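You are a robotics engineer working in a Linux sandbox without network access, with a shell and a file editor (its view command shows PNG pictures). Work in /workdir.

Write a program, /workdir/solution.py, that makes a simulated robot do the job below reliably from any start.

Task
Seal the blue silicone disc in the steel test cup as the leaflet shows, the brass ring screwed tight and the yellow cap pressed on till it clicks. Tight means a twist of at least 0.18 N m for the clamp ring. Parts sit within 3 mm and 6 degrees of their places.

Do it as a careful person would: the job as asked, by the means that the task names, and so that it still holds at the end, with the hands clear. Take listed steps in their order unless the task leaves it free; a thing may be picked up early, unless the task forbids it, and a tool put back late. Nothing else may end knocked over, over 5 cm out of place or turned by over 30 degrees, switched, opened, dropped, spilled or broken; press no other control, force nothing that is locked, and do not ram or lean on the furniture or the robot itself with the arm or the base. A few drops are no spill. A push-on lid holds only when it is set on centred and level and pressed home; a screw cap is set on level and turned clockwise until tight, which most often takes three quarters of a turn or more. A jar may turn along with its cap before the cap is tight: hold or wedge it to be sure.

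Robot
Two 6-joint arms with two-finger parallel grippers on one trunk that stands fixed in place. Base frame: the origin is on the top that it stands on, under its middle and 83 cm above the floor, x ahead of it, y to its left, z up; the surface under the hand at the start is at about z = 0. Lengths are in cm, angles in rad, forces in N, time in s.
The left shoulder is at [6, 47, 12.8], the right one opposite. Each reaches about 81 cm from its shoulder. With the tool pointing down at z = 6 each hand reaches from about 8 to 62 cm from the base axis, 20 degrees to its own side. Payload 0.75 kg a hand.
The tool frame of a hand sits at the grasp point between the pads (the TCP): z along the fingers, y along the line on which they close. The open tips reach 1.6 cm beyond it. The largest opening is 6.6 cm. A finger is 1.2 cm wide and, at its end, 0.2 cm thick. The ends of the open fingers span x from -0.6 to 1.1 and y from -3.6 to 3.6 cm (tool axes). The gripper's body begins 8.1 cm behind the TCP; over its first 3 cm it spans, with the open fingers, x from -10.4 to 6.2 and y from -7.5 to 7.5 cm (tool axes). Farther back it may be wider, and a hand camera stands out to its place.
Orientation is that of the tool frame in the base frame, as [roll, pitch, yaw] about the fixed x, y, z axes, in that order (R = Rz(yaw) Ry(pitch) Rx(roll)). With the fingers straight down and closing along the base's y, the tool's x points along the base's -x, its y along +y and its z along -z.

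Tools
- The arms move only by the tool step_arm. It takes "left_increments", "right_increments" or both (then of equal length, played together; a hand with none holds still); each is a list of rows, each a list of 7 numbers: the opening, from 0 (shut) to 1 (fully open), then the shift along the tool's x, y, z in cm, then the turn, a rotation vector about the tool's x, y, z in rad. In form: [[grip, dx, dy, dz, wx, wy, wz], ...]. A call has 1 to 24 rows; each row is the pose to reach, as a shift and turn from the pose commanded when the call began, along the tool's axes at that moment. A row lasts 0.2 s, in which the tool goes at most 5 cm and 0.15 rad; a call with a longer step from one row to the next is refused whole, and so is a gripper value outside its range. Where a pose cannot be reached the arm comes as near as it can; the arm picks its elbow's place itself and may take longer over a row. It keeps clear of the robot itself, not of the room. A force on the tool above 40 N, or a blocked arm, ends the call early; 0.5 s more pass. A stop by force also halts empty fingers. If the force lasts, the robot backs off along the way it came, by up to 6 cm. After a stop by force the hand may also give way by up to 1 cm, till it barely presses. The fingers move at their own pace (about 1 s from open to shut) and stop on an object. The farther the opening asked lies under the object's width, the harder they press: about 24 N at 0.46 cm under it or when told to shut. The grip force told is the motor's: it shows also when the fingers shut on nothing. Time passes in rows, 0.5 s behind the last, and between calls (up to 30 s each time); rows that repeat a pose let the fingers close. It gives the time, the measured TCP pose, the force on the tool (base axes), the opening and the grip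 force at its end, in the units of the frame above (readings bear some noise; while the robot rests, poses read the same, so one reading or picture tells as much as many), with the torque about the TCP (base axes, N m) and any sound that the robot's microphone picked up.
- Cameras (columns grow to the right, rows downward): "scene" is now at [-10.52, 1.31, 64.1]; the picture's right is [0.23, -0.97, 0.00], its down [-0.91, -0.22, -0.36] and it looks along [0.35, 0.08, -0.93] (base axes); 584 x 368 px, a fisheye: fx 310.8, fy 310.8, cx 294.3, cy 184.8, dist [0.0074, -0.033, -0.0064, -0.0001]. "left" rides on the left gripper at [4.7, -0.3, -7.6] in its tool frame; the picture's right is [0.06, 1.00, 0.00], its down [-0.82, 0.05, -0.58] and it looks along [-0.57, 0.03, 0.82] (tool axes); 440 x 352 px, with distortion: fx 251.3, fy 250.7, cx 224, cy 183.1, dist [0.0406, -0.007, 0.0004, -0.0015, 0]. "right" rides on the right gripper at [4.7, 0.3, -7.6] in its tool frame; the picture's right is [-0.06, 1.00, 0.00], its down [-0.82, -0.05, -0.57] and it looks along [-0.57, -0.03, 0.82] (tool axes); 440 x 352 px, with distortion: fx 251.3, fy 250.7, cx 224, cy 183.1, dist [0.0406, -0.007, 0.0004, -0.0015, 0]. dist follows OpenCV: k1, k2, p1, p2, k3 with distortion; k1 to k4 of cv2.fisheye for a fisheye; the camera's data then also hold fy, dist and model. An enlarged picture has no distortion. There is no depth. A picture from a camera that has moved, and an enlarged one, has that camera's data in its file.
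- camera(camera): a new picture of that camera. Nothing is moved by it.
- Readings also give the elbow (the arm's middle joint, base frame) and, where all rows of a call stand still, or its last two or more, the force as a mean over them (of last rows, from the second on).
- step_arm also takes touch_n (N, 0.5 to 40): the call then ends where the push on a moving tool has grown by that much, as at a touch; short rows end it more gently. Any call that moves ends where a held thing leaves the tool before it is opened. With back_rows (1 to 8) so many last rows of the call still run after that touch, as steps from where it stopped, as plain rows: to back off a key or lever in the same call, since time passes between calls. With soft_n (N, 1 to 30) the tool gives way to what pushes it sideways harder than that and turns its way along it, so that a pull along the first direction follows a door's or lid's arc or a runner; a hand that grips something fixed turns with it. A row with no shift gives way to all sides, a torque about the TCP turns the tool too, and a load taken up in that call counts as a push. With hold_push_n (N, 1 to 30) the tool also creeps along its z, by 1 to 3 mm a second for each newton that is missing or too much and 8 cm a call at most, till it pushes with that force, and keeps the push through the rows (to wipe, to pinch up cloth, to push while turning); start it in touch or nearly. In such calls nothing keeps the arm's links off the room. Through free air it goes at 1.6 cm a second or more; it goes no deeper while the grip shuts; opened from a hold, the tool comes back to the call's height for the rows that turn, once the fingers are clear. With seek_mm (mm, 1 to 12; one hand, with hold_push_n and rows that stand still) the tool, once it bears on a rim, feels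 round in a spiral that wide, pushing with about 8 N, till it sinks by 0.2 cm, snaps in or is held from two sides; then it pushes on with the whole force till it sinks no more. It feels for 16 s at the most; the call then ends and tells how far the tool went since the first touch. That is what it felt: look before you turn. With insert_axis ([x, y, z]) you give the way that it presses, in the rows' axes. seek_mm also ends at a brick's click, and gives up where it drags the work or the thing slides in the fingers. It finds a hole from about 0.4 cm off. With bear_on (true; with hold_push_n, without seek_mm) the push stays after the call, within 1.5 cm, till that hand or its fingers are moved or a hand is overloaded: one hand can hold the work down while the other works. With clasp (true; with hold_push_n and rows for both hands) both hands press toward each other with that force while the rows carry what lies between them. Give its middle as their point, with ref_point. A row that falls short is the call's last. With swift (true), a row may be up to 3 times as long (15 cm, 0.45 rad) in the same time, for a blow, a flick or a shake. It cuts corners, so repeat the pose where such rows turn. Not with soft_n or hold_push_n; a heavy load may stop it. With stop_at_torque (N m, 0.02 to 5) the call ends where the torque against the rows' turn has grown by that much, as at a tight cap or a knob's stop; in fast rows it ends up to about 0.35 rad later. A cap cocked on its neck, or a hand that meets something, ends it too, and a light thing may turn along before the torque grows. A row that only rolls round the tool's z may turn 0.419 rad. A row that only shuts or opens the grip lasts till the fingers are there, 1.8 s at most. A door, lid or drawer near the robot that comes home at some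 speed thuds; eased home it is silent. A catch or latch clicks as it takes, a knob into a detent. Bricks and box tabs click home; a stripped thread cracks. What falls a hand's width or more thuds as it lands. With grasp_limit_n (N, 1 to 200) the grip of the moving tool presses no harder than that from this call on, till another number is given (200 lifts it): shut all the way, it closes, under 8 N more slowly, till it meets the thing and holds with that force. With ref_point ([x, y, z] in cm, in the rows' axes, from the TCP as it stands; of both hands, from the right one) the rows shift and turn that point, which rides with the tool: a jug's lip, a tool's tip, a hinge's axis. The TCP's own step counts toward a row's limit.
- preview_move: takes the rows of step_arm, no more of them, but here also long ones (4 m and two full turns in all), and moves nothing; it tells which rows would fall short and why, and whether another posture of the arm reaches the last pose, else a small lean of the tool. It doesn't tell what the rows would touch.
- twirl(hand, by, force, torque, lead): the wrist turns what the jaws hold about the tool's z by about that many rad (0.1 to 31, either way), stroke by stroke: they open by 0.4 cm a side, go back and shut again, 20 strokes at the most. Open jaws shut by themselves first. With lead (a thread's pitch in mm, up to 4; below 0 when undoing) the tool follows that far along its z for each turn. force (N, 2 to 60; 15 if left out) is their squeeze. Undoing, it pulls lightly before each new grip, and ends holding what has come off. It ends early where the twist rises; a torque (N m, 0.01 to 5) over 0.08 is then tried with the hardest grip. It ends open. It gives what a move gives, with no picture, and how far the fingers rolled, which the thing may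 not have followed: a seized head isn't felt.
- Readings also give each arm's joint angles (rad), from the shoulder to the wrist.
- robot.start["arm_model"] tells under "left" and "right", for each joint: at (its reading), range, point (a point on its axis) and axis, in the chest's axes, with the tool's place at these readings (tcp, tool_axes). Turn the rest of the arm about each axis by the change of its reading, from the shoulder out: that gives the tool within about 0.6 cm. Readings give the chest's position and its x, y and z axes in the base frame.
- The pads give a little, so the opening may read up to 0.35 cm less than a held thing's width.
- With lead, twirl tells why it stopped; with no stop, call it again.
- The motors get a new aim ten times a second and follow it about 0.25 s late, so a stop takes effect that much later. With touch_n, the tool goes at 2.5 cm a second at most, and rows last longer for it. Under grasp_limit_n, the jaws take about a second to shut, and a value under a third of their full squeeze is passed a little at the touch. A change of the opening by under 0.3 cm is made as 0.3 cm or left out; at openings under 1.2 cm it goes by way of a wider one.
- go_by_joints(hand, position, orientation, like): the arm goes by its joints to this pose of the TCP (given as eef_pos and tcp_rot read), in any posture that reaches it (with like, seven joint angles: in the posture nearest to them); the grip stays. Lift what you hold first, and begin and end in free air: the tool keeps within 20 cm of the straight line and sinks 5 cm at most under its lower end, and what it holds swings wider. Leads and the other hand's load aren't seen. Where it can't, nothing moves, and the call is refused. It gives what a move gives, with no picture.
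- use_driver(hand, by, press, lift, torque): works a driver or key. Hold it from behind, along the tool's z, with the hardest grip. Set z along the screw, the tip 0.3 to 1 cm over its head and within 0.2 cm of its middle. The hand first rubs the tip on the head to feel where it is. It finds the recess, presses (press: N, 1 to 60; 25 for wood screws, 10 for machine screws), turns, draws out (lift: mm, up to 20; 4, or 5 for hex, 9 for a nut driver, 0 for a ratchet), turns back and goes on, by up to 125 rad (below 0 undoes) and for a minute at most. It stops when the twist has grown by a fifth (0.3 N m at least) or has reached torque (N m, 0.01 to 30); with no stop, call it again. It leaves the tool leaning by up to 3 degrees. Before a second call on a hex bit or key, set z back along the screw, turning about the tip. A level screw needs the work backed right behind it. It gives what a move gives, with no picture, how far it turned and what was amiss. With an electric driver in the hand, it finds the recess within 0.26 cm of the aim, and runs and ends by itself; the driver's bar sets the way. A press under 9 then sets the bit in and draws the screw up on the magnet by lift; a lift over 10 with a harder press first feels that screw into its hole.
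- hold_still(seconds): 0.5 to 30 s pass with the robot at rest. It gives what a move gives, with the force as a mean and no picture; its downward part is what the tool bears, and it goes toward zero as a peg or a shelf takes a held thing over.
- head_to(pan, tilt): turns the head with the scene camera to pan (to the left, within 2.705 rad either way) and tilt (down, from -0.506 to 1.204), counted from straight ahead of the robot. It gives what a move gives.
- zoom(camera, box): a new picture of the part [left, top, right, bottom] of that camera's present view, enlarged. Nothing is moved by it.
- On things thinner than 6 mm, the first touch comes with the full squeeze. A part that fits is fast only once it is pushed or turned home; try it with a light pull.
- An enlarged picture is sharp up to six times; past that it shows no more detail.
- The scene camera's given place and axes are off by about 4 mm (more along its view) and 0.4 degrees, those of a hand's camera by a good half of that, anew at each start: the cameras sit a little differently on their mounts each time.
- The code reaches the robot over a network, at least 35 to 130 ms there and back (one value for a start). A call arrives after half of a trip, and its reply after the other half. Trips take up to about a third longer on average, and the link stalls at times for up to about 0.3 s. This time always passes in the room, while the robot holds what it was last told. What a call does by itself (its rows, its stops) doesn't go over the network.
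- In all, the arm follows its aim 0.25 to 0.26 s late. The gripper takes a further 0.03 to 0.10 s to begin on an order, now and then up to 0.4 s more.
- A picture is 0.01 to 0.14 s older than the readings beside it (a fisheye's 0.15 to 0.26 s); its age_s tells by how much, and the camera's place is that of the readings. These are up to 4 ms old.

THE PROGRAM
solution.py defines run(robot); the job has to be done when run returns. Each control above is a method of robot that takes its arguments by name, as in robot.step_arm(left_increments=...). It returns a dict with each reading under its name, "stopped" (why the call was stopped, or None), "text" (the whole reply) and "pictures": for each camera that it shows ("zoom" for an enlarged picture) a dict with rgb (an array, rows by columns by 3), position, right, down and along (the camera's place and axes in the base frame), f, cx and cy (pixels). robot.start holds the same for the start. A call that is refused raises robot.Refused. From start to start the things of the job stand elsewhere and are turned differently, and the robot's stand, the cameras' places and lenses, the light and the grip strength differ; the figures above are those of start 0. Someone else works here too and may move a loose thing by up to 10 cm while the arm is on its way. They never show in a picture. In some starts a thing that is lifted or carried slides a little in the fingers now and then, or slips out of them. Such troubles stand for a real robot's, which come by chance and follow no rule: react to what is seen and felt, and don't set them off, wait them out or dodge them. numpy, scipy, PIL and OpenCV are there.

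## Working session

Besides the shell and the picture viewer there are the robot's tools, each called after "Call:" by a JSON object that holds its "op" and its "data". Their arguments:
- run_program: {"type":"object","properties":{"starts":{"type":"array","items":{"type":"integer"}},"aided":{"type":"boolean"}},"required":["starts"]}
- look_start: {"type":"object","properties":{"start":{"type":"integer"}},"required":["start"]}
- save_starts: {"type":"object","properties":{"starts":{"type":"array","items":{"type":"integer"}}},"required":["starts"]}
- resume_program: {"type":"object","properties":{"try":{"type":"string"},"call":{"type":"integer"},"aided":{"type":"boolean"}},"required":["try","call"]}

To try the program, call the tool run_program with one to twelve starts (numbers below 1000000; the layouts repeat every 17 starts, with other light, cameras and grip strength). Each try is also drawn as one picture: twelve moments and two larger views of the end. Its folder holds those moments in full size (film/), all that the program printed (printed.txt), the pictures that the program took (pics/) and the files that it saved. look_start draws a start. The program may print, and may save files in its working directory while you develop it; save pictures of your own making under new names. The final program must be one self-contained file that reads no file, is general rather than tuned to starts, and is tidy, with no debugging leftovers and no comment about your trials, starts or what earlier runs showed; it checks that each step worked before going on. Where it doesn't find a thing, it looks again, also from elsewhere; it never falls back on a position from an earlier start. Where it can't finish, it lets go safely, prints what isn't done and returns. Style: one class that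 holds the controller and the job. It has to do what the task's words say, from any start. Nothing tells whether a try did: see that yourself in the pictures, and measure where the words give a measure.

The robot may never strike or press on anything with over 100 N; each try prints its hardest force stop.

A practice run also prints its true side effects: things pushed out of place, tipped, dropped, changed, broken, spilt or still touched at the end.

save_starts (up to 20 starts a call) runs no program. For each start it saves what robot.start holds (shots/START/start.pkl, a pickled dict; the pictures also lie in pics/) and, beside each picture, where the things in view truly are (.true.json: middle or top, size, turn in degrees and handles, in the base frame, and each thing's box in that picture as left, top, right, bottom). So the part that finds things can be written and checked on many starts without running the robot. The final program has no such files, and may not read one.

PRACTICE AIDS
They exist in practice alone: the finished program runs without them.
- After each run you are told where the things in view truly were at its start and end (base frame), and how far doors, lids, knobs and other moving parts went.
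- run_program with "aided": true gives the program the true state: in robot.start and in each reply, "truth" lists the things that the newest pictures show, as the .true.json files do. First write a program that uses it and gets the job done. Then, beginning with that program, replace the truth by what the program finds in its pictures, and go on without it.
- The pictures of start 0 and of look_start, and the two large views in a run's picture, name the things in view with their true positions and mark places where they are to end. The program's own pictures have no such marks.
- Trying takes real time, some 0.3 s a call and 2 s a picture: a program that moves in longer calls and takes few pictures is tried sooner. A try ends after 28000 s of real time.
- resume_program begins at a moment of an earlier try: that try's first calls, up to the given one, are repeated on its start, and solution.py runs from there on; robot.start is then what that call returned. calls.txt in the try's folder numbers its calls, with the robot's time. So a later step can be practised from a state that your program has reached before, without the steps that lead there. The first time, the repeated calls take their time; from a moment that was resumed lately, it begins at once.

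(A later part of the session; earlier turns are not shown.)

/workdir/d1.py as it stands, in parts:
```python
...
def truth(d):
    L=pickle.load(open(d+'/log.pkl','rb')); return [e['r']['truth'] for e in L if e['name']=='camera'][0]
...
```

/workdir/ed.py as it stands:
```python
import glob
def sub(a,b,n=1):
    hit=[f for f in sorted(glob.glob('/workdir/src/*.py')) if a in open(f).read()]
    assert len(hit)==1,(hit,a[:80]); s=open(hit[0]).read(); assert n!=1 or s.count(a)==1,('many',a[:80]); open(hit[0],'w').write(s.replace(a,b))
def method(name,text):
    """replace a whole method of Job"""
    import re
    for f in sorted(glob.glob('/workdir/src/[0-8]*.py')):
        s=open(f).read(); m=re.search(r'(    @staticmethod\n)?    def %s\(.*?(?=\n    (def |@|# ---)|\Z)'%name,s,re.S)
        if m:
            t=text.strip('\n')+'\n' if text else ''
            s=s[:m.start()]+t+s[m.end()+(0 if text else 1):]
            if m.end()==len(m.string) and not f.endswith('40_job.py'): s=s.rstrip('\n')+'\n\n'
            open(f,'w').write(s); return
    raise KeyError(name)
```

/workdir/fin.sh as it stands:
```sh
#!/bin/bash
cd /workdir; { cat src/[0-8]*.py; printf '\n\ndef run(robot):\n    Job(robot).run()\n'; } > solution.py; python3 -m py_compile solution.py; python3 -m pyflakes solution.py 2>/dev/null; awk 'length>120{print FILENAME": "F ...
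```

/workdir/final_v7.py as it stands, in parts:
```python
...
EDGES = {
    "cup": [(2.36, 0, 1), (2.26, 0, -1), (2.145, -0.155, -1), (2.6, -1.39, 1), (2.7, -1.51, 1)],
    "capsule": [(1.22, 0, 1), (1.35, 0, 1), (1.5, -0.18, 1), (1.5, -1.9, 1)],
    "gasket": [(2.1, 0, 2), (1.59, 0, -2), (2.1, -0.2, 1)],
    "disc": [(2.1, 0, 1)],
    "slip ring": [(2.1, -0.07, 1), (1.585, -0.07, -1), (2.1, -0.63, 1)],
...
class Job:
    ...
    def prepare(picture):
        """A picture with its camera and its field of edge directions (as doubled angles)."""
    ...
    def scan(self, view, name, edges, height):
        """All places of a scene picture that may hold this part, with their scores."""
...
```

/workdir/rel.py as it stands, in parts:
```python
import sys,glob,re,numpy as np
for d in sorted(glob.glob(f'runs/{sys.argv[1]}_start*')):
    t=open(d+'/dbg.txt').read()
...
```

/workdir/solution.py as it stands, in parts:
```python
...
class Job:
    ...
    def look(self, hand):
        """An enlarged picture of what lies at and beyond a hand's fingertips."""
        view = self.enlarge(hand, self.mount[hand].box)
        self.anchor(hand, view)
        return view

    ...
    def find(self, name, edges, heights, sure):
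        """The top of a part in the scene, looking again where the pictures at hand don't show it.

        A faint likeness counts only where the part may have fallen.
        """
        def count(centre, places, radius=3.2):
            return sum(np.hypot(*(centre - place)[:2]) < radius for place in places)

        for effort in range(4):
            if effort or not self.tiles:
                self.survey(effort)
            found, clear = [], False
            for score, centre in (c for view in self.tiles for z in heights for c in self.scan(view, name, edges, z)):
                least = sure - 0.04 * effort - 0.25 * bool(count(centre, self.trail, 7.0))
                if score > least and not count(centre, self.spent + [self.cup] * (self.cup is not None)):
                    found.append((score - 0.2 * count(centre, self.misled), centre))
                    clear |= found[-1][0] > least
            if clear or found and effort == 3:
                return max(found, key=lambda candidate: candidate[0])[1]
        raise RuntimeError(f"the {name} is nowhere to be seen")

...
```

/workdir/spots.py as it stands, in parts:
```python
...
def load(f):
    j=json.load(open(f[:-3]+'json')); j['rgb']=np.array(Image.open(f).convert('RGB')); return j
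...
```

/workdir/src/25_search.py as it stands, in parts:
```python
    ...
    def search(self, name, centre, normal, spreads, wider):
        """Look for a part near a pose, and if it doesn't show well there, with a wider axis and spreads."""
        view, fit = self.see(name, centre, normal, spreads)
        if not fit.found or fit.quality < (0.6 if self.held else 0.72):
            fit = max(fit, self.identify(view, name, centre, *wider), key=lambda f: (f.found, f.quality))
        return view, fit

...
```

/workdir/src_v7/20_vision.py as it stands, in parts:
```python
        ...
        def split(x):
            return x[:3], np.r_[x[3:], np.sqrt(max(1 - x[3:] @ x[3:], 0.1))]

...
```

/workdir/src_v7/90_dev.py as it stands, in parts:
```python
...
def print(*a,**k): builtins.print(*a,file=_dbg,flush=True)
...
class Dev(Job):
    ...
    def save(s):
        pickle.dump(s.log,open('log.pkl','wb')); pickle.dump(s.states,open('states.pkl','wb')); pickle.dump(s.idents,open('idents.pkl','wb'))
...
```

View /workdir/m.png

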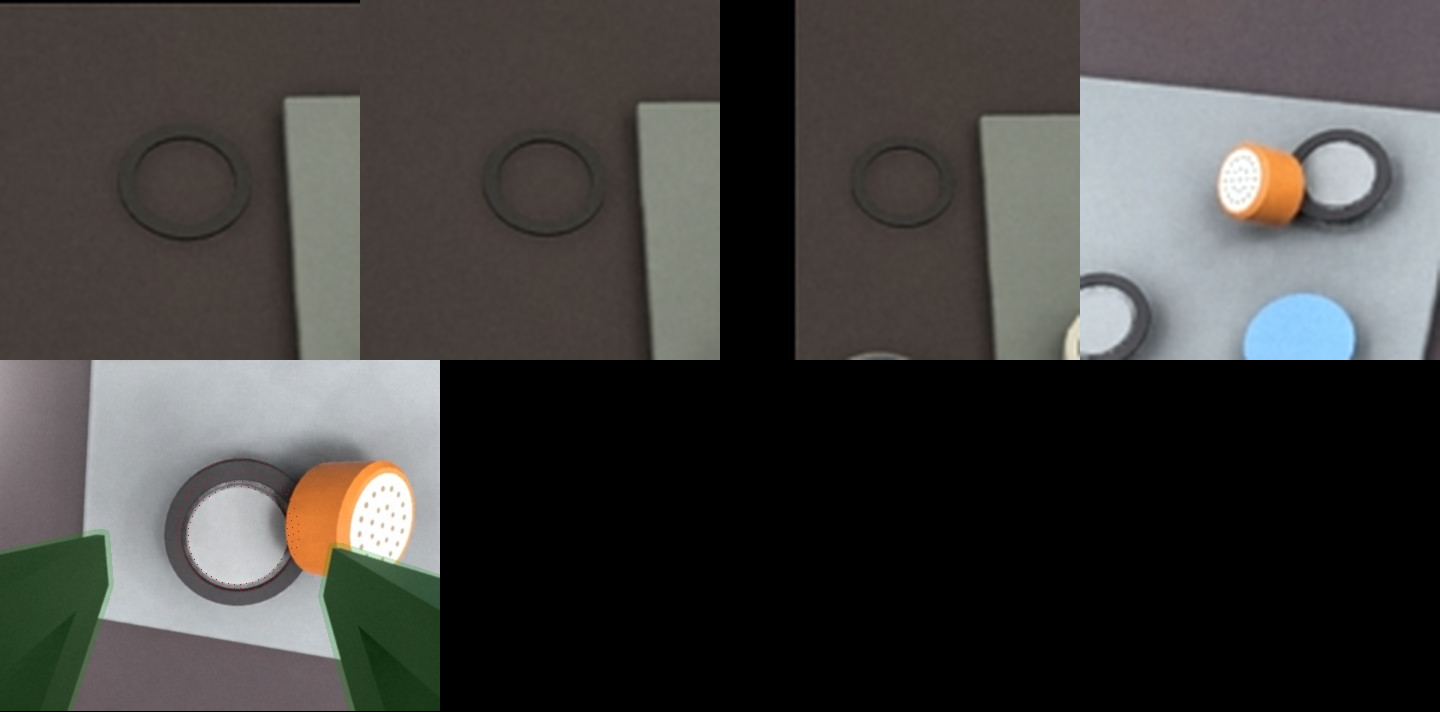

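```bash
cd /workdir; python3 - <<'E'
import glob,re,collections
runs=collections.Counter(); lost=collections.Counter(); rows=[]
for d in sorted(glob.glob('runs/0[4-9]*_start*')):
    if int(d[5:8])<48: continue
    try: t=open(d+'/dbg.txt').read()
    except: continue
    secs=re.split(r'\n?\d+ ===== ',t)[1:]; seen=set(); forced=set()
    for s in secs:
        n=s.split('\n')[0]; 
        if n not in seen: runs[n]+=1; seen.add(n)
        if 'forced' in s or 'DROP' in s: forced.add(n)
        if 'is not in the fingers' in s and n not in forced:
            lost[n]+=1
            if n!='gasket':
                m=re.search(r'TRUTH (.*)',s); tt=re.findall(r"\('([^']*)', (\[[^\]]*\]), \S+ (\S+)\)",m.group(1)) if m else []
                rows.append((n,d[5:],[(b,c) for a,b,c in tt if 'cup' not in a]))
print(runs,lost)
for r in sorted(rows): print(*r)
E
```

```text
Counter({'capsule': 137, 'gasket': 127, 'disc': 125, 'slip ring': 82, 'cap': 82, 'clamp ring': 81}) Counter({'gasket': 28, 'slip ring': 6, 'disc': 6, 'clamp ring': 3, 'capsule': 2, 'cap': 1})
cap 048_start18 [('[23.1, -5.2, 2.0]', '0'), ('[23.1, -5.2, 5.6]', '0')]
capsule 085_start136 [('[29.7, 14.1, 1.8]', '0')]
capsule 090_start137 [('[28.2, 19.2, 2.4]', '38')]
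clamp ring 049_start35 [('[23.1, -5.1, 4.6]', '0')]
clamp ring 059_start92 [('[24.1, -5.5, 4.6]', '0')]
clamp ring 083_start136 [('[38.5, -27.0, 1.2]', '0')]
disc 058_start80 [('[26.7, -2.8, 3.6]', '0')]
disc 059_start86 [('[22.8, -5.0, 3.6]', '0')]
disc 083_start136 [('[23.7, 4.8, 1.7]', '0')]
disc 085_start133 [('[20.3, 13.0, 0.8]', '19')]
disc 085_start136 [('[18.1, -4.6, 4.3]', '29')]
disc 090_start136 [('[21.6, 1.5, 1.1]', '4')]
slip ring 055_start60 [('[17.8, 4.2, 4.2]', '0')]
slip ring 058_start81 []
slip ring 058_start84 [('[25.5, -4.1, 4.2]', '0')]
slip ring 059_start87 [('[22.3, -0.7, 4.2]', '0')]
slip ring 069_start97 [('[26.7, -2.8, 4.2]', '0')]
slip ring 083_start139 [('[18.2, -11.8, 1.2]', '0')]
```

```bash
cd /workdir; python3 - <<'E'
import glob,json,numpy as np,importlib.util
from PIL import Image
np.set_printoptions(suppress=True,precision=1)
spec=importlib.util.spec_from_file_location('s','final_v7.py'); S=importlib.util.module_from_spec(spec); spec.loader.exec_module(S)
J=S.Job.__new__(S.Job)
fs=[f for f in sorted(glob.glob('runs/090_start136/pics/*_zoom.json')) if 335<int(f.split('/')[-1][:3])<410]
for f in fs:
    j=json.load(open(f))
    if j['position'][2]<40: continue
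    j['rgb']=np.array(Image.open(f[:-4]+'png').convert('RGB')); j.setdefault('f',j.get('fx')); v=J.prepare(j)
    c=sorted((c for z in (1.8,.8) for c in J.scan(v,'gasket',S.EDGES['gasket'],z)),key=lambda t:-t[0])
    out=[]
    for s,p in c:
        if s>.35 and not any(np.hypot(*(p-q)[:2])<2 for _,q in out): out.append((s,p))
    print(f[-13:-10],*['%.2f %s'%(s,p[:2]) for s,p in out[:5]])
E
```

```text
336 0.60 [23.1 -0.1]
337 0.59 [23.7 -0.3]
338 0.65 [23.1 -0.3]
339
340 0.35 [ 2.7 38.5]
375 0.62 [23.3 -0.6] 0.36 [ 2.6 37.7]
376 0.61 [23.8 -0.6]
388 0.49 [29.4 -6.4] 0.37 [ 2.5 37.6]
389 0.55 [29.4 -6.5]
392 0.54 [29.9 -6.1]
393 0.57 [29.9 -6.1]
394 0.54 [30.1 -6.3]
395 0.60 [30.1 -6.4]
396
397 0.35 [ 2.9 38.4]
400 0.57 [29.7 -6.6]
401 0.57 [29.3 -6.6]
402 0.55 [29.9 -6.7]
403 0.58 [29.3 -6.7]
404
405
```

```bash
cd /workdir
python3 - <<'E'
from ed import *
sub("count(centre, self.trail, 7.0))","count(centre, self.trail, 7.0 + 2.0 * effort))")
sub("A faint likeness counts only where the part may have fallen.","A faint likeness counts only near the ways that parts were carried along, and farther off with each look.")
E
./fin.sh; cp solution.py final_v8.py; rm -rf src_v8; cp -r src src_v8; diff final_v7.py final_v8.py | grep '^>' | cut -c1-130
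```

```text
1285 solution.py
> # The opening at which the fingers fill a gasket's hole.
> FILLING = 2.58
>         # the bare place that the capsule left on its board
>         self.bare = None
>         opening = self.state[self.hand + "_opening"]
>         gone = opening < 0.5 * self.held.width
>         if self.held.inside:
>             gone = opening > FILLING + 0.3
>         elif np.linalg.norm(centre - self.held.centre) > 0.2 and self.state[self.hand + "_finger_force"] < 0.15:
>         A faint likeness counts only near the ways that parts were carried along, and farther off with each look.
>                 least = sure - 0.04 * effort - 0.25 * bool(count(centre, self.trail, 7.0 + 2.0 * effort))
>     def take_flat(self, name, fit, rot):
>         """Take a thin part that lies on a bare top, a gasket by its hole; returns the width that is held, if any."""
>         part, inside = PARTS[name], name == "gasket"
>         ready = FILLING - 0.9 if inside else part.width + 1.1
>         self.jaws(ready)
>         self.go(fit.centre - 0.3 * rot[:, 2], rot, pace=0.5)
>         if not self.settle(fit.centre - 0.3 * rot[:, 2], 0.1, 0.1):
>         self.go(fit.centre + (part.height + 0.15) * rot[:, 2], rot, pace=0.3)
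>         if not inside:
>             self.jaws(0.0, 8.0, rows=8)
>             return part.width
>         if abs(self.jaws(FILLING + 0.6, rows=5) - FILLING) < 0.25:
>             return FILLING
>         self.jaws(ready, rows=3)
>         return None
>         """Lift what the fingers have taken a little; returns whether it stays in them."""
>         inside = width < part.width
>         before = rot.T @ (fit.centre - place) * [1, 0, 1]
>         if inside:
>             before = TIP - part.height * UP
>         self.held = SimpleNamespace(name=name, centre=before, normal=rot.T @ fit.normal, width=width, inside=inside,
>             self.jaws(width + (-1.1 if inside else 1.1), rows=2)
>         if inside or slid < 0.5 * part.depth and self.feel("finger_force") > 0.25:
>                 width = self.take_flat(name, fit, rot)
>         self.jaws(self.held.width + (-margin if self.held.inside else margin), rows=3)
>         if name == "capsule" and self.bare is None:
>             self.bare = self.held.home[0] - self.offset[self.hand] - (PARTS[name].height - PARTS[name].depth) * UP
>         if name == "gasket" and "disc" in self.stack and not self.held.inside:
>             self.regrip()
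>     def regrip(self):
>         """Lay a gasket on the bare board and take it by its hole, so that it can be lowered onto the disc."""
>         spot = self.bare + self.offset[self.hand]
>         if np.linalg.norm(spot - self.tip()) > 15.0:
>             return
>         self.trail += list(np.linspace(self.bare, self.cup, 8))
>         self.go(self.tip() + 0.8 * UP, pace=0.8)
>         self.go(np.r_[spot[:2], self.tip()[2]], pace=1.5)
>         self.go(spot + 0.1 * UP, pace=0.6)
>         self.let_go()
>         self.pick("gasket", spot + PARTS["gasket"].height * UP)
> 
>     def lower_gasket(self):
>         """Take a gasket down into the cup by its hole, till it all but lies on what is under it."""
>         self.align(0.25, 0.05, 0.12)
>         goal = np.r_[self.tip()[:2], self.seat[2] + FITTED[len(self.stack)] - 0.05]
>         self.go(goal, pace=0.3)
>         self.settle(goal, 0.2, 0.15, tries=4)
>         self.press(self.hand, 0.0, rows=2)
>         self.let_go()
>         self.go(np.r_[self.tip()[:2], self.seat[2] + 1.0], pace=0.6)
> 
>         """Put a part into the cup; a flat one that is held by its edge fills the mouth and is let go just over it."""
>         elif self.held and self.held.inside:
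>             self.lower_gasket()
```

Call:
{"op": "run_program", "data": {"starts": [153,154,155,156,157,158,159,160,161,162,163,164]}}

```text
start 153: the program ran to its end; ended at 775 s after 472 calls; force stops 0; side effects: none; picture: runs/091_start153/film.png
truly, at the start (base frame, cm): test cup middle [2.5, -23.5, 2.2], turned -140.0 degrees; desiccant capsule middle [29.5, 14.4, 1.8], turned -78.0 degrees; flat gasket middle [22.2, 12.9, 1.7], turned -78.0 degrees; silicone disc middle [23.8, 5.1, 1.7], turned -78.0 degrees; flat gasket middle [31.1, 6.6, 1.7], turned -78.0 degrees; slip ring middle [21.6, -14.4, 2.0], turned -89.0 degrees; clamp ring middle [38.6, -27.2, 1.2], turned -127.0 degrees; dust cap middle [11.1, 6.5, 0.6], turned -108.0 degrees; parts board middle [25.9, 9.6, 0.9], turned -78.0 degrees; sealed pad case middle [32.2, -42.5, 1.6], turned -86.0 degrees; parts board middle [24.6, -18.3, 0.9], turned -89.0 degrees; parts board middle [27.0, -42.5, 0.4], turned -90.0 degrees; sealed button tin middle [23.5, -42.5, 1.7], turned -97.0 degrees; leaflet middle [65.9, -7.6, 13.3], turned -106.0 degrees; table sign middle [54.0, 28.0, 5.5], turned -174.0 degrees
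truly, at the end (base frame, cm): test cup middle [17.7, -4.7, 2.2], turned -173.0 degrees; desiccant capsule middle [17.8, -4.6, 2.0], turned -117.0 degrees; flat gasket middle [17.7, -4.7, 3.4], turned -111.0 degrees; silicone disc middle [17.7, -4.7, 3.6], turned -113.0 degrees; flat gasket middle [17.8, -4.7, 3.8], turned -38.0 degrees; slip ring middle [17.7, -4.7, 4.2], turned 138.0 degrees; clamp ring middle [17.7, -4.7, 4.6], turned -162.0 degrees; dust cap middle [17.7, -4.7, 5.6], turned -109.0 degrees; sealed button tin middle [23.5, -42.5, 1.7], turned -97.0 degrees; parts board middle [27.0, -42.5, 0.4], turned -90.0 degrees; sealed pad case middle [32.2, -42.5, 1.6], turned -86.0 degrees; parts board middle [24.6, -18.3, 0.9], turned -89.0 degrees; parts board middle [25.8, 9.7, 0.9], turned -79.0 degrees; rubber strip middle [35.0, 60.0, 1.9], turned 180.0 degrees; parts board middle [35.0, 60.5, 0.8], turned 180.0 degrees; table sign middle [54.0, 28.0, 5.5], turned -174.0 degrees
truly, parts that move: sixth island drawer slides from 0 (shut) to 360 (open) mm: 0 at the start, 0 to 0 on the way, 0 at the end

start 154: the program ran to its end; ended at 633 s after 416 calls; force stops 0; side effects: none; picture: runs/091_start154/film.png
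truly, at the start (base frame, cm): test cup middle [22.9, -5.2, 2.2], turned -177.0 degrees; desiccant capsule middle [30.1, 24.3, 1.8], turned -97.0 degrees; flat gasket middle [22.6, 25.2, 1.7], turned -97.0 degrees; silicone disc middle [21.6, 17.3, 1.7], turned -97.0 degrees; flat gasket middle [29.1, 16.4, 1.7], turned -97.0 degrees; slip ring middle [21.5, -15.6, 2.0], turned -97.0 degrees; clamp ring middle [27.8, -20.3, 2.0], turned -98.0 degrees; dust cap middle [14.8, -29.0, 1.0], turned -149.0 degrees; parts board middle [24.0, -19.9, 0.9], turned -97.0 degrees; parts board middle [25.1, 20.9, 0.9], turned -97.0 degrees; table sign middle [54.0, 28.0, 5.5], turned -174.0 degrees; leaflet middle [67.3, -6.1, 13.3], turned -102.0 degrees; sealed pad case middle [32.2, -42.5, 1.6], turned -86.0 degrees; parts board middle [27.0, -42.5, 0.4], turned -90.0 degrees; sealed button tin middle [23.5, -42.5, 1.7], turned -97.0 degrees; wiring chart middle [65.0, 42.7, 17.6], turned 180.0 degrees
truly, at the end (base frame, cm): test cup middle [22.8, -5.3, 2.2], turned 149.0 degrees; desiccant capsule middle [22.7, -5.3, 2.0], turned -134.0 degrees; flat gasket middle [22.8, -5.3, 3.4], turned -135.0 degrees; clamp ring middle [22.8, -5.3, 4.6], turned -139.0 degrees; dust cap middle [22.8, -5.3, 5.6], turned 149.0 degrees; sealed button tin middle [23.5, -42.5, 1.7], turned -97.0 degrees; parts board middle [27.0, -42.5, 0.4], turned -90.0 degrees; sealed pad case middle [32.2, -42.5, 1.6], turned -86.0 degrees; parts board middle [25.2, 21.2, 0.9], turned -96.0 degrees; parts board middle [24.0, -20.0, 0.9], turned -97.0 degrees; rubber strip middle [35.0, 60.0, 1.9], turned 180.0 degrees; parts board middle [35.0, 60.5, 0.8], turned 180.0 degrees; table sign middle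 [54.0, 28.0, 5.5], turned -174.0 degrees
truly, parts that move: seventh island drawer slides from 0 (shut) to 360 (open) mm: 0 at the start, 0 to 0 on the way, 0 at the end

start 155: the program ran to its end; ended at 790 s after 490 calls; force stops 0; side effects: none; picture: runs/091_start155/film.png
truly, at the start (base frame, cm): test cup middle [22.3, -0.8, 2.2], turned -104.0 degrees; desiccant capsule middle [31.2, 24.9, 1.8], turned -103.0 degrees; flat gasket middle [23.9, 26.6, 1.7], turned -103.0 degrees; silicone disc middle [22.1, 18.8, 1.7], turned -103.0 degrees; flat gasket middle [29.4, 17.1, 1.7], turned -103.0 degrees; slip ring middle [20.5, -16.6, 2.0], turned -98.0 degrees; clamp ring middle [27.7, -30.7, 1.8], turned 91.0 degrees; dust cap middle [8.0, -9.7, 0.6], turned -115.0 degrees; parts board middle [22.9, -21.0, 0.9], turned -98.0 degrees; parts board middle [25.9, 22.0, 0.9], turned -103.0 degrees; table sign middle [54.0, 28.0, 5.5], turned -174.0 degrees; sealed pad case middle [32.2, -42.5, 1.6], turned -86.0 degrees; parts board middle [27.0, -42.5, 0.4], turned -90.0 degrees; sealed button tin middle [23.5, -42.5, 1.7], turned -97.0 degrees; wiring chart middle [65.0, 42.7, 17.6], turned 180.0 degrees
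truly, at the end (base frame, cm): test cup middle [21.2, -0.9, 2.2], turned -180.0 degrees; desiccant capsule middle [21.1, -0.8, 2.0], turned 179.0 degrees; flat gasket middle [21.2, -0.9, 3.4], turned -179.0 degrees; clamp ring middle [21.2, -0.9, 4.6], turned 71.0 degrees; dust cap middle [21.2, -0.9, 5.6], turned -115.0 degrees; sealed button tin middle [23.5, -42.5, 1.7], turned -97.0 degrees; parts board middle [27.0, -42.5, 0.4], turned -90.0 degrees; sealed pad case middle [32.2, -42.5, 1.6], turned -86.0 degrees; parts board middle [25.9, 22.0, 0.9], turned -103.0 degrees; parts board middle [22.9, -21.0, 0.9], turned -98.0 degrees; rubber strip middle [35.0, 60.0, 1.9], turned 180.0 degrees; parts board middle [35.0, 60.5, 0.8], turned 180.0 degrees; table sign middle [54.0, 28.0, 5.5], turned -174.0 degrees
truly, parts that move: sixth island drawer slides from 0 (shut) to 360 (open) mm: 0 at the start, 0 to 0 on the way, 0 at the end

start 156: the program ran to its end; ended at 650 s after 423 calls; force stops 0; side effects: none; picture: runs/091_start156/film.png
truly, at the start (base frame, cm): test cup middle [11.7, 12.3, 2.2], turned -98.0 degrees; desiccant capsule middle [30.0, 17.7, 1.8], turned -88.0 degrees; flat gasket middle [22.5, 17.5, 1.7], turned -88.0 degrees; silicone disc middle [22.7, 9.5, 1.7], turned -88.0 degrees; flat gasket middle [30.2, 9.7, 1.7], turned -88.0 degrees; slip ring middle [18.0, -15.9, 2.0], turned -100.0 degrees; clamp ring middle [29.6, -29.9, 1.6], turned 29.0 degrees; dust cap middle [10.3, 2.2, 0.6], turned -56.0 degrees; parts board middle [25.6, 13.6, 0.9], turned -88.0 degrees; parts board middle [20.2, -20.4, 0.9], turned -100.0 degrees; table sign middle [54.0, 28.0, 5.5], turned -174.0 degrees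; wiring chart middle [65.0, 42.7, 17.6], turned 180.0 degrees; leaflet middle [71.8, -11.6, 13.3], turned -104.0 degrees; sealed pad case middle [32.2, -42.5, 1.6], turned -86.0 degrees; parts board middle [27.0, -42.5, 0.4], turned -90.0 degrees; sealed button tin middle [23.5, -42.5, 1.7], turned -97.0 degrees
truly, at the end (base frame, cm): test cup middle [19.3, -2.9, 2.2], turned -138.0 degrees; desiccant capsule middle [19.4, -3.0, 2.0], turned -117.0 degrees; flat gasket middle [19.4, -2.9, 3.4], turned -135.0 degrees; clamp ring middle [19.3, -2.9, 4.6], turned -5.0 degrees; dust cap middle [19.3, -2.9, 5.6], turned -26.0 degrees; sealed button tin middle [23.5, -42.5, 1.7], turned -97.0 degrees; parts board middle [27.0, -42.5, 0.4], turned -90.0 degrees; sealed pad case middle [32.2, -42.5, 1.6], turned -86.0 degrees; parts board middle [20.2, -20.4, 0.9], turned -100.0 degrees; parts board middle [25.7, 13.7, 0.9], turned -88.0 degrees; rubber strip middle [35.0, 60.0, 1.9], turned 180.0 degrees; parts board middle [35.0, 60.5, 0.8], turned 180.0 degrees; table sign middle [54.0, 28.0, 5.5], turned -174.0 degrees
truly, parts that move: sixth island drawer slides from 0 (shut) to 360 (open) mm: 0 at the start, 0 to 0 on the way, 0 at the end

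start 157: the program ran to its end; ended at 563 s after 363 calls; force stops 0; side effects: none; picture: runs/091_start157/film.png
truly, at the start (base frame, cm): test cup middle [24.9, 4.6, 2.2], turned -5.0 degrees; desiccant capsule middle [28.3, 28.8, 1.8], turned -68.0 degrees; flat gasket middle [21.4, 26.1, 1.7], turned -68.0 degrees; silicone disc middle [24.3, 18.6, 1.7], turned -68.0 degrees; flat gasket middle [31.3, 21.4, 1.7], turned -68.0 degrees; slip ring middle [14.8, -14.3, 2.0], turned -99.0 degrees; clamp ring middle [39.9, -28.8, 1.2], turned 58.0 degrees; dust cap middle [15.0, 2.3, 0.6], turned 91.0 degrees; parts board middle [25.6, 23.5, 0.9], turned -68.0 degrees; parts board middle [17.2, -18.7, 0.9], turned -99.0 degrees; table sign middle [54.0, 28.0, 5.5], turned -174.0 degrees; leaflet middle [67.1, -8.5, 13.3], turned -104.0 degrees; sealed pad case middle [32.2, -42.5, 1.6], turned -86.0 degrees; sealed button tin middle [23.5, -42.5, 1.7], turned -97.0 degrees
truly, at the end (base frame, cm): test cup middle [24.8, 4.5, 2.2], turned -28.0 degrees; desiccant capsule middle [24.8, 4.5, 2.0], turned -91.0 degrees; silicone disc middle [24.8, 4.4, 3.6], turned -91.0 degrees; flat gasket middle [24.8, 4.4, 3.4], turned -91.0 degrees; clamp ring middle [24.8, 4.5, 4.6], turned 30.0 degrees; dust cap middle [24.8, 4.5, 5.6], turned 92.0 degrees; sealed button tin middle [23.5, -42.5, 1.7], turned -97.0 degrees; parts board middle [27.0, -42.5, 0.4], turned -90.0 degrees; sealed pad case middle [32.2, -42.5, 1.6], turned -86.0 degrees; parts board middle [25.7, 23.7, 0.9], turned -68.0 degrees; parts board middle [17.2, -18.7, 0.9], turned -99.0 degrees; rubber strip middle [35.0, 60.0, 1.9], turned 180.0 degrees; parts board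 middle [35.0, 60.5, 0.8], turned 180.0 degrees; table sign middle [54.0, 28.0, 5.5], turned -174.0 degrees
truly, parts that move: sixth island drawer slides from 0 (shut) to 360 (open) mm: 0 at the start, 0 to 0 on the way, 0 at the end

start 158: the program ran to its end; ended at 688 s after 449 calls; force stops 0; side effects: none; picture: runs/091_start158/film.png
truly, at the start (base frame, cm): test cup middle [17.4, 2.8, 2.2], turned -23.0 degrees; desiccant capsule middle [28.4, 25.8, 1.8], turned -78.0 degrees; flat gasket middle [21.1, 24.3, 1.7], turned -78.0 degrees; silicone disc middle [22.8, 16.4, 1.7], turned -78.0 degrees; flat gasket middle [30.1, 18.0, 1.7], turned -78.0 degrees; slip ring middle [22.8, -13.9, 2.0], turned -123.0 degrees; clamp ring middle [29.5, -29.3, 1.6], turned 22.0 degrees; dust cap middle [13.7, -24.9, 1.1], turned 28.0 degrees; parts board middle [23.1, -18.9, 0.9], turned -123.0 degrees; parts board middle [24.9, 21.0, 0.9], turned -78.0 degrees; table sign middle [54.0, 28.0, 5.5], turned -174.0 degrees; sealed pad case middle [32.2, -42.5, 1.6], turned -86.0 degrees; parts board middle [27.0, -42.5, 0.4], turned -90.0 degrees; sealed button tin middle [23.5, -42.5, 1.7], turned -97.0 degrees; wiring chart middle [65.0, 42.7, 17.6], turned 180.0 degrees
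truly, at the end (base frame, cm): test cup middle [16.5, 3.2, 2.2], turned 152.0 degrees; desiccant capsule middle [16.6, 3.2, 2.0], turned 95.0 degrees; flat gasket middle [16.5, 3.2, 3.4], turned 115.0 degrees; clamp ring middle [16.5, 3.2, 4.6], turned -159.0 degrees; dust cap middle [16.5, 3.2, 5.6], turned -31.0 degrees; sealed button tin middle [23.5, -42.5, 1.7], turned -97.0 degrees; parts board middle [27.0, -42.5, 0.4], turned -90.0 degrees; sealed pad case middle [32.2, -42.5, 1.6], turned -86.0 degrees; parts board middle [24.8, 21.0, 0.9], turned -78.0 degrees; parts board middle [23.1, -18.9, 0.9], turned -123.0 degrees; rubber strip middle [35.0, 60.0, 1.9], turned 180.0 degrees; parts board middle [35.0, 60.5, 0.8], turned 180.0 degrees; table sign middle [54.0, 28.0, 5.5], turned -174.0 degrees
truly, parts that move: sixth island drawer slides from 0 (shut) to 360 (open) mm: 0 at the start, 0 to 0 on the way, 0 at the end

start 159: the program ran to its end; ended at 774 s after 505 calls; force stops 0; side effects: none; picture: runs/091_start159/film.png
truly, at the start (base frame, cm): test cup middle [21.6, -0.3, 2.2], turned 150.0 degrees; desiccant capsule middle [30.0, 21.3, 1.8], turned -77.0 degrees; flat gasket middle [22.7, 19.6, 1.7], turned -77.0 degrees; silicone disc middle [24.5, 11.9, 1.7], turned -77.0 degrees; flat gasket middle [31.8, 13.6, 1.7], turned -77.0 degrees; slip ring middle [16.7, -14.3, 2.0], turned -90.0 degrees; clamp ring middle [33.3, -25.2, 1.2], turned -86.0 degrees; dust cap middle [13.5, -26.2, 1.4], turned -4.0 degrees; parts board middle [26.5, 16.4, 0.9], turned -77.0 degrees; parts board middle [19.7, -18.3, 0.9], turned -90.0 degrees; table sign middle [54.0, 28.0, 5.5], turned -174.0 degrees; sealed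 pad case middle [32.2, -42.5, 1.6], turned -86.0 degrees; sealed button tin middle [23.5, -42.5, 1.7], turned -97.0 degrees; parts board middle [27.0, -42.5, 0.4], turned -90.0 degrees; leaflet middle [73.7, -2.9, 13.3], turned -97.0 degrees
truly, at the end (base frame, cm): test cup middle [21.5, -1.1, 2.2], turned 138.0 degrees; desiccant capsule middle [21.6, -1.1, 2.0], turned -108.0 degrees; flat gasket middle [21.6, -1.1, 3.8], turned -30.0 degrees; silicone disc middle [21.5, -1.2, 3.6], turned -88.0 degrees; flat gasket middle [21.6, -1.1, 3.4], turned -88.0 degrees; clamp ring middle [21.5, -1.1, 4.6], turned -101.0 degrees; dust cap middle [21.5, -1.1, 5.6], turned -8.0 degrees; sealed button tin middle [23.5, -42.5, 1.7], turned -97.0 degrees; parts board middle [27.0, -42.5, 0.4], turned -90.0 degrees; sealed pad case middle [32.2, -42.5, 1.6], turned -86.0 degrees; parts board middle [19.7, -18.3, 0.9], turned -90.0 degrees; parts board middle [26.5, 17.2, 0.9], turned -74.0 degrees; rubber strip middle [35.0, 60.0, 1.9], turned 180.0 degrees; parts board middle [35.0, 60.5, 0.8], turned 180.0 degrees; table sign middle [54.0, 28.0, 5.5], turned -174.0 degrees
truly, parts that move: sixth island drawer slides from 0 (shut) to 360 (open) mm: 0 at the start, 0 to 0 on the way, 0 at the end

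start 160: the program ran to its end; ended at 631 s after 402 calls; force stops 0; side effects: none; picture: runs/091_start160/film.png
truly, at the start (base frame, cm): test cup middle [24.4, -5.4, 2.2], turned -154.0 degrees; desiccant capsule middle [30.5, 18.8, 1.8], turned -114.0 degrees; flat gasket middle [23.6, 22.0, 1.7], turned -114.0 degrees; silicone disc middle [20.3, 14.7, 1.7], turned -114.0 degrees; flat gasket middle [27.1, 11.6, 1.7], turned -114.0 degrees; slip ring middle [19.8, -17.6, 2.0], turned -90.0 degrees; clamp ring middle [36.7, -20.9, 1.2], turned -99.0 degrees; dust cap middle [11.3, -30.6, 0.6], turned -172.0 degrees; parts board middle [24.7, 17.1, 0.9], turned -114.0 degrees; parts board middle [22.8, -21.6, 0.9], turned -90.0 degrees; table sign middle [54.0, 28.0, 5.5], turned -174.0 degrees; leaflet middle [65.0, -11.3, 13.3], turned -106.0 degrees; sealed pad case middle [32.2, -42.5, 1.6], turned -86.0 degrees; parts board middle [27.0, -42.5, 0.4], turned -90.0 degrees; sealed button tin middle [23.5, -42.5, 1.7], turned -97.0 degrees; wiring chart middle [65.0, 42.7, 17.6], turned 180.0 degrees
truly, at the end (base frame, cm): test cup middle [23.4, -5.3, 2.2], turned 102.0 degrees; clamp ring middle [23.4, -5.3, 4.6], turned 155.0 degrees; dust cap middle [23.4, -5.3, 5.6], turned 156.0 degrees; sealed button tin middle [23.5, -42.5, 1.7], turned -97.0 degrees; parts board middle [27.0, -42.5, 0.4], turned -90.0 degrees; sealed pad case middle [32.2, -42.5, 1.6], turned -86.0 degrees; parts board middle [22.8, -21.6, 0.9], turned -90.0 degrees; parts board middle [24.7, 17.0, 0.9], turned -115.0 degrees; rubber strip middle [35.0, 60.0, 1.9], turned 180.0 degrees; parts board middle [35.0, 60.5, 0.8], turned 180.0 degrees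; table sign middle [54.0, 28.0, 5.5], turned -174.0 degrees
truly, parts that move: sixth island drawer slides from 0 (shut) to 360 (open) mm: 0 at the start, 0 to 0 on the way, 0 at the end; seventh island drawer slides from 0 (shut) to 360 (open) mm: 0 at the start, 0 to 0 on the way, 0 at the end

start 161: the program ran to its end; ended at 666 s after 417 calls; force stops 0; side effects: none; picture: runs/091_start161/film.png
truly, at the start (base frame, cm): test cup middle [21.3, 4.2, 2.2], turned -59.0 degrees; desiccant capsule middle [28.5, 26.5, 1.8], turned -82.0 degrees; flat gasket middle [21.1, 25.4, 1.7], turned -82.0 degrees; silicone disc middle [22.2, 17.5, 1.7], turned -82.0 degrees; flat gasket middle [29.7, 18.6, 1.7], turned -82.0 degrees; slip ring middle [18.6, -16.2, 2.0], turned -113.0 degrees; clamp ring middle [40.5, -21.3, 1.2], turned 25.0 degrees; dust cap middle [25.9, -7.1, 0.6], turned 59.0 degrees; parts board middle [19.9, -21.1, 0.9], turned -113.0 degrees; parts board middle [24.6, 21.9, 0.9], turned -82.0 degrees; table sign middle [54.0, 28.0, 5.5], turned -174.0 degrees; sealed pad case middle [32.2, -42.5, 1.6], turned -86.0 degrees; leaflet middle [72.1, -3.0, 13.3], turned -97.0 degrees; wiring chart middle [65.0, 42.7, 17.6], turned 180.0 degrees; parts board middle [27.0, -42.5, 0.4], turned -90.0 degrees; sealed button tin middle [23.5, -42.5, 1.7], turned -97.0 degrees
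truly, at the end (base frame, cm): test cup middle [19.7, 4.8, 2.2], turned -173.0 degrees; desiccant capsule middle [19.9, 4.7, 2.0], turned 165.0 degrees; flat gasket middle [19.7, 4.8, 3.4], turned 167.0 degrees; clamp ring middle [19.7, 4.8, 4.6], turned -95.0 degrees; dust cap middle [19.7, 4.8, 5.6], turned 7.0 degrees; sealed button tin middle [23.5, -42.5, 1.7], turned -97.0 degrees; parts board middle [27.0, -42.5, 0.4], turned -90.0 degrees; sealed pad case middle [32.2, -42.5, 1.6], turned -86.0 degrees; parts board middle [24.6, 21.6, 0.9], turned -82.0 degrees; parts board middle [19.9, -21.0, 0.9], turned -113.0 degrees; rubber strip middle [35.0, 60.0, 1.9], turned 180.0 degrees; parts board middle [35.0, 60.5, 0.8], turned 180.0 degrees; table sign middle [54.0, 28.0, 5.5], turned -174.0 degrees
truly, parts that move: sixth island drawer slides from 0 (shut) to 360 (open) mm: 0 at the start, 0 to 0 on the way, 0 at the end

start 162: the program ran to its end; ended at 576 s after 361 calls; force stops 0; side effects: none; picture: runs/091_start162/film.png
truly, at the start (base frame, cm): test cup middle [17.8, 4.2, 2.2], turned -4.0 degrees; desiccant capsule middle [28.6, 27.6, 1.8], turned -74.0 degrees; flat gasket middle [21.4, 25.5, 1.7], turned -74.0 degrees; silicone disc middle [23.6, 17.8, 1.7], turned -74.0 degrees; flat gasket middle [30.8, 19.9, 1.7], turned -74.0 degrees; slip ring middle [22.6, -14.4, 2.0], turned -90.0 degrees; clamp ring middle [31.3, -31.3, 1.2], turned 92.0 degrees; dust cap middle [16.4, -26.5, 1.1], turned 0.0 degrees; parts board middle [25.6, -18.4, 0.9], turned -90.0 degrees; parts board middle [25.4, 22.5, 0.9], turned -74.0 degrees; table sign middle [54.0, 28.0, 5.5], turned -174.0 degrees; leaflet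 middle [71.9, -6.6, 13.3], turned -80.0 degrees; sealed pad case middle [32.2, -42.5, 1.6], turned -86.0 degrees; parts board middle [27.0, -42.5, 0.4], turned -90.0 degrees; sealed button tin middle [23.5, -42.5, 1.7], turned -97.0 degrees
truly, at the end (base frame, cm): test cup middle [18.1, 3.9, 2.2], turned -53.0 degrees; desiccant capsule middle [18.0, 3.9, 2.0], turned -123.0 degrees; silicone disc middle [18.1, 4.0, 3.6], turned -124.0 degrees; flat gasket middle [18.1, 4.0, 3.4], turned -127.0 degrees; clamp ring middle [18.1, 3.9, 4.6], turned 38.0 degrees; dust cap middle [18.1, 3.9, 5.6], turned -22.0 degrees; sealed button tin middle [23.5, -42.5, 1.7], turned -97.0 degrees; parts board middle [27.0, -42.5, 0.4], turned -90.0 degrees; sealed pad case middle [32.2, -42.5, 1.6], turned -86.0 degrees; parts board middle [25.4, 22.6, 0.9], turned -74.0 degrees; parts board middle [25.6, -18.4, 0.9], turned -90.0 degrees; rubber strip middle [35.0, 60.0, 1.9], turned 180.0 degrees; parts board middle [35.0, 60.5, 0.8], turned 180.0 degrees; table sign middle [54.0, 28.0, 5.5], turned -174.0 degrees
truly, parts that move: sixth island drawer slides from 0 (shut) to 360 (open) mm: 0 at the start, 0 to 0 on the way, 0 at the end

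start 163: the program ran to its end; ended at 699 s after 482 calls; force stops 0; side effects: none; picture: runs/091_start163/film.png
truly, at the start (base frame, cm): test cup middle [19.1, -6.9, 2.2], turned 177.0 degrees; desiccant capsule middle [30.9, 22.3, 1.8], turned -103.0 degrees; flat gasket middle [23.6, 24.0, 1.7], turned -103.0 degrees; silicone disc middle [21.8, 16.2, 1.7], turned -103.0 degrees; flat gasket middle [29.1, 14.5, 1.7], turned -103.0 degrees; slip ring middle [22.0, -16.6, 2.0], turned -100.0 degrees; clamp ring middle [34.5, -23.4, 1.6], turned 24.0 degrees; dust cap middle [17.6, 3.1, 0.6], turned -174.0 degrees; parts board middle [24.3, -21.1, 0.9], turned -100.0 degrees; parts board middle [25.6, 19.4, 0.9], turned -103.0 degrees; table sign middle [54.0, 28.0, 5.5], turned -174.0 degrees; sealed pad case middle [32.2, -42.5, 1.6], turned -86.0 degrees; sealed button tin middle [23.5, -42.5, 1.7], turned -97.0 degrees; parts board middle [27.0, -42.5, 0.4], turned -90.0 degrees
truly, at the end (base frame, cm): test cup middle [19.2, -7.0, 2.2], turned 160.0 degrees; desiccant capsule middle [19.1, -7.1, 2.0], turned -97.0 degrees; flat gasket middle [19.1, -7.0, 3.4], turned -130.0 degrees; clamp ring middle [19.2, -7.0, 4.6], turned 5.0 degrees; dust cap middle [19.2, -7.0, 5.6], turned -164.0 degrees; sealed button tin middle [23.5, -42.5, 1.7], turned -97.0 degrees; parts board middle [27.0, -42.5, 0.4], turned -90.0 degrees; sealed pad case middle [32.2, -42.5, 1.6], turned -86.0 degrees; parts board middle [24.2, -21.0, 0.9], turned -100.0 degrees; parts board middle [25.7, 19.1, 0.9], turned -104.0 degrees; rubber strip middle [35.0, 60.0, 1.9], turned 180.0 degrees; parts board middle [35.0, 60.5, 0.8], turned 180.0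 degrees; table sign middle [54.0, 28.0, 5.5], turned -174.0 degrees
truly, parts that move: sixth island drawer slides from 0 (shut) to 360 (open) mm: 0 at the start, 0 to 0 on the way, 0 at the end

start 164: the program ran to its end; ended at 638 s after 406 calls; force stops 0; side effects: none; picture: runs/091_start164/film.png
truly, at the start (base frame, cm): test cup middle [9.7, 1.7, 2.2], turned 92.0 degrees; desiccant capsule middle [30.8, 11.6, 1.8], turned -109.0 degrees; flat gasket middle [23.7, 14.0, 1.7], turned -109.0 degrees; silicone disc middle [21.1, 6.5, 1.7], turned -109.0 degrees; flat gasket middle [28.2, 4.0, 1.7], turned -109.0 degrees; slip ring middle [21.9, -15.9, 2.0], turned -81.0 degrees; clamp ring middle [36.4, -24.4, 1.6], turned -46.0 degrees; dust cap middle [24.8, -27.2, 1.4], turned -176.0 degrees; parts board middle [25.4, -19.4, 0.9], turned -81.0 degrees; parts board middle [25.2, 9.3, 0.9], turned -109.0 degrees; table sign middle [54.0, 28.0, 5.5], turned -174.0 degrees; sealed pad case middle [32.2, -42.5, 1.6], turned -86.0 degrees; sealed button tin middle [23.5, -42.5, 1.7], turned -97.0 degrees; parts board middle [27.0, -42.5, 0.4], turned -90.0 degrees; leaflet middle [69.3, -10.8, 13.3], turned -107.0 degrees; wiring chart middle [65.0, 42.7, 17.6], turned 180.0 degrees
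truly, at the end (base frame, cm): test cup middle [18.7, -5.0, 2.2], turned 110.0 degrees; desiccant capsule middle [18.7, -5.1, 2.0], turned -121.0 degrees; flat gasket middle [18.7, -5.0, 3.4], turned -122.0 degrees; clamp ring middle [18.7, -5.0, 4.6], turned -74.0 degrees; dust cap middle [18.7, -5.0, 5.6], turned -177.0 degrees; sealed button tin middle [23.5, -42.5, 1.7], turned -97.0 degrees; parts board middle [27.0, -42.5, 0.4], turned -90.0 degrees; sealed pad case middle [32.2, -42.5, 1.6], turned -86.0 degrees; parts board middle [25.4, -19.4, 0.9], turned -81.0 degrees; parts board middle [25.2, 9.3, 0.9], turned -109.0 degrees; rubber strip middle [35.0, 60.0, 1.9], turned 180.0 degrees; parts board middle [35.0, 60.5, 0.8], turned 180.0 degrees; table sign middle [54.0, 28.0, 5.5], turned -174.0 degrees
truly, parts that move: sixth island drawer slides from 0 (shut) to 360 (open) mm: 0 at the start, 0 to 0 on the way, 0 at the end
```

```bash
cd /workdir
cat > layers.py <<'E'
"""layers.py RUNNO: last hand picture of each visit to the cup, one row per start"""
import sys,glob,json,numpy as np
from PIL import Image,ImageDraw
rows=[]
for d in sorted(glob.glob(f'runs/{sys.argv[1]}_start*')):
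    P=[]
    for f in sorted(glob.glob(d+'/pics/*_zoom.json'),key=lambda f:int(f.split('/')[-1].split('_')[0])):
        j=json.load(open(f)); p=np.array(j['position']); a=np.array(j['along'])
        if p[2]<25: P.append((f,p+a*(4.4-p[2])/a[2]))
    # the cup: where most pictures point
    X=np.array([t[:2] for _,t in P]); c=X[(np.linalg.norm(X[:,None]-X,axis=2)<3).sum(1).argmax()]
    near=np.linalg.norm(X-c,axis=1)<4.2
    last=[P[i][0] for i in range(len(P)) if near[i] and (i+1==len(P) or not near[i+1])]
    calls=open(d+'/calls.txt').read().split('\n')
    print(d[-3:],'visits',len(last),'surveys at',[int(l.split()[0]) for l in calls if 'head_to' in l],repr(open(d+'/printed.txt').read()))
    rows.append((d[-3:],last))
W=max(len(r[1]) for r in rows); w,h=150,120
m=Image.new('RGB',(W*w,len(rows)*h)); D=ImageDraw.Draw(m)
for y,(n,fs) in enumerate(rows):
    for x,f in enumerate(fs):
        m.paste(Image.open(f[:-4]+'png').convert('RGB').crop((70,30,370,270)).resize((w,h),Image.LANCZOS),(x*w,y*h)); D.text((x*w+2,y*h+2),n+' '+f.split('/')[-1][:3],fill=(255,0,255))
m.save('m.png')
E
python3 layers.py 091
```

```text
153 visits 11 surveys at [3, 32, 111, 194, 297] ''
154 visits 9 surveys at [3] ''
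155 visits 12 surveys at [3, 145, 322, 442] ''
156 visits 9 surveys at [3, 31] ''
157 visits 9 surveys at [3] ''
158 visits 9 surveys at [3] ''
159 visits 9 surveys at [3] ''
160 visits 9 surveys at [3, 116] ''
161 visits 9 surveys at [3, 365] ''
162 visits 9 surveys at [3, 81] ''
163 visits 10 surveys at [3, 326] ''
164 visits 9 surveys at [3, 32, 260] ''
```

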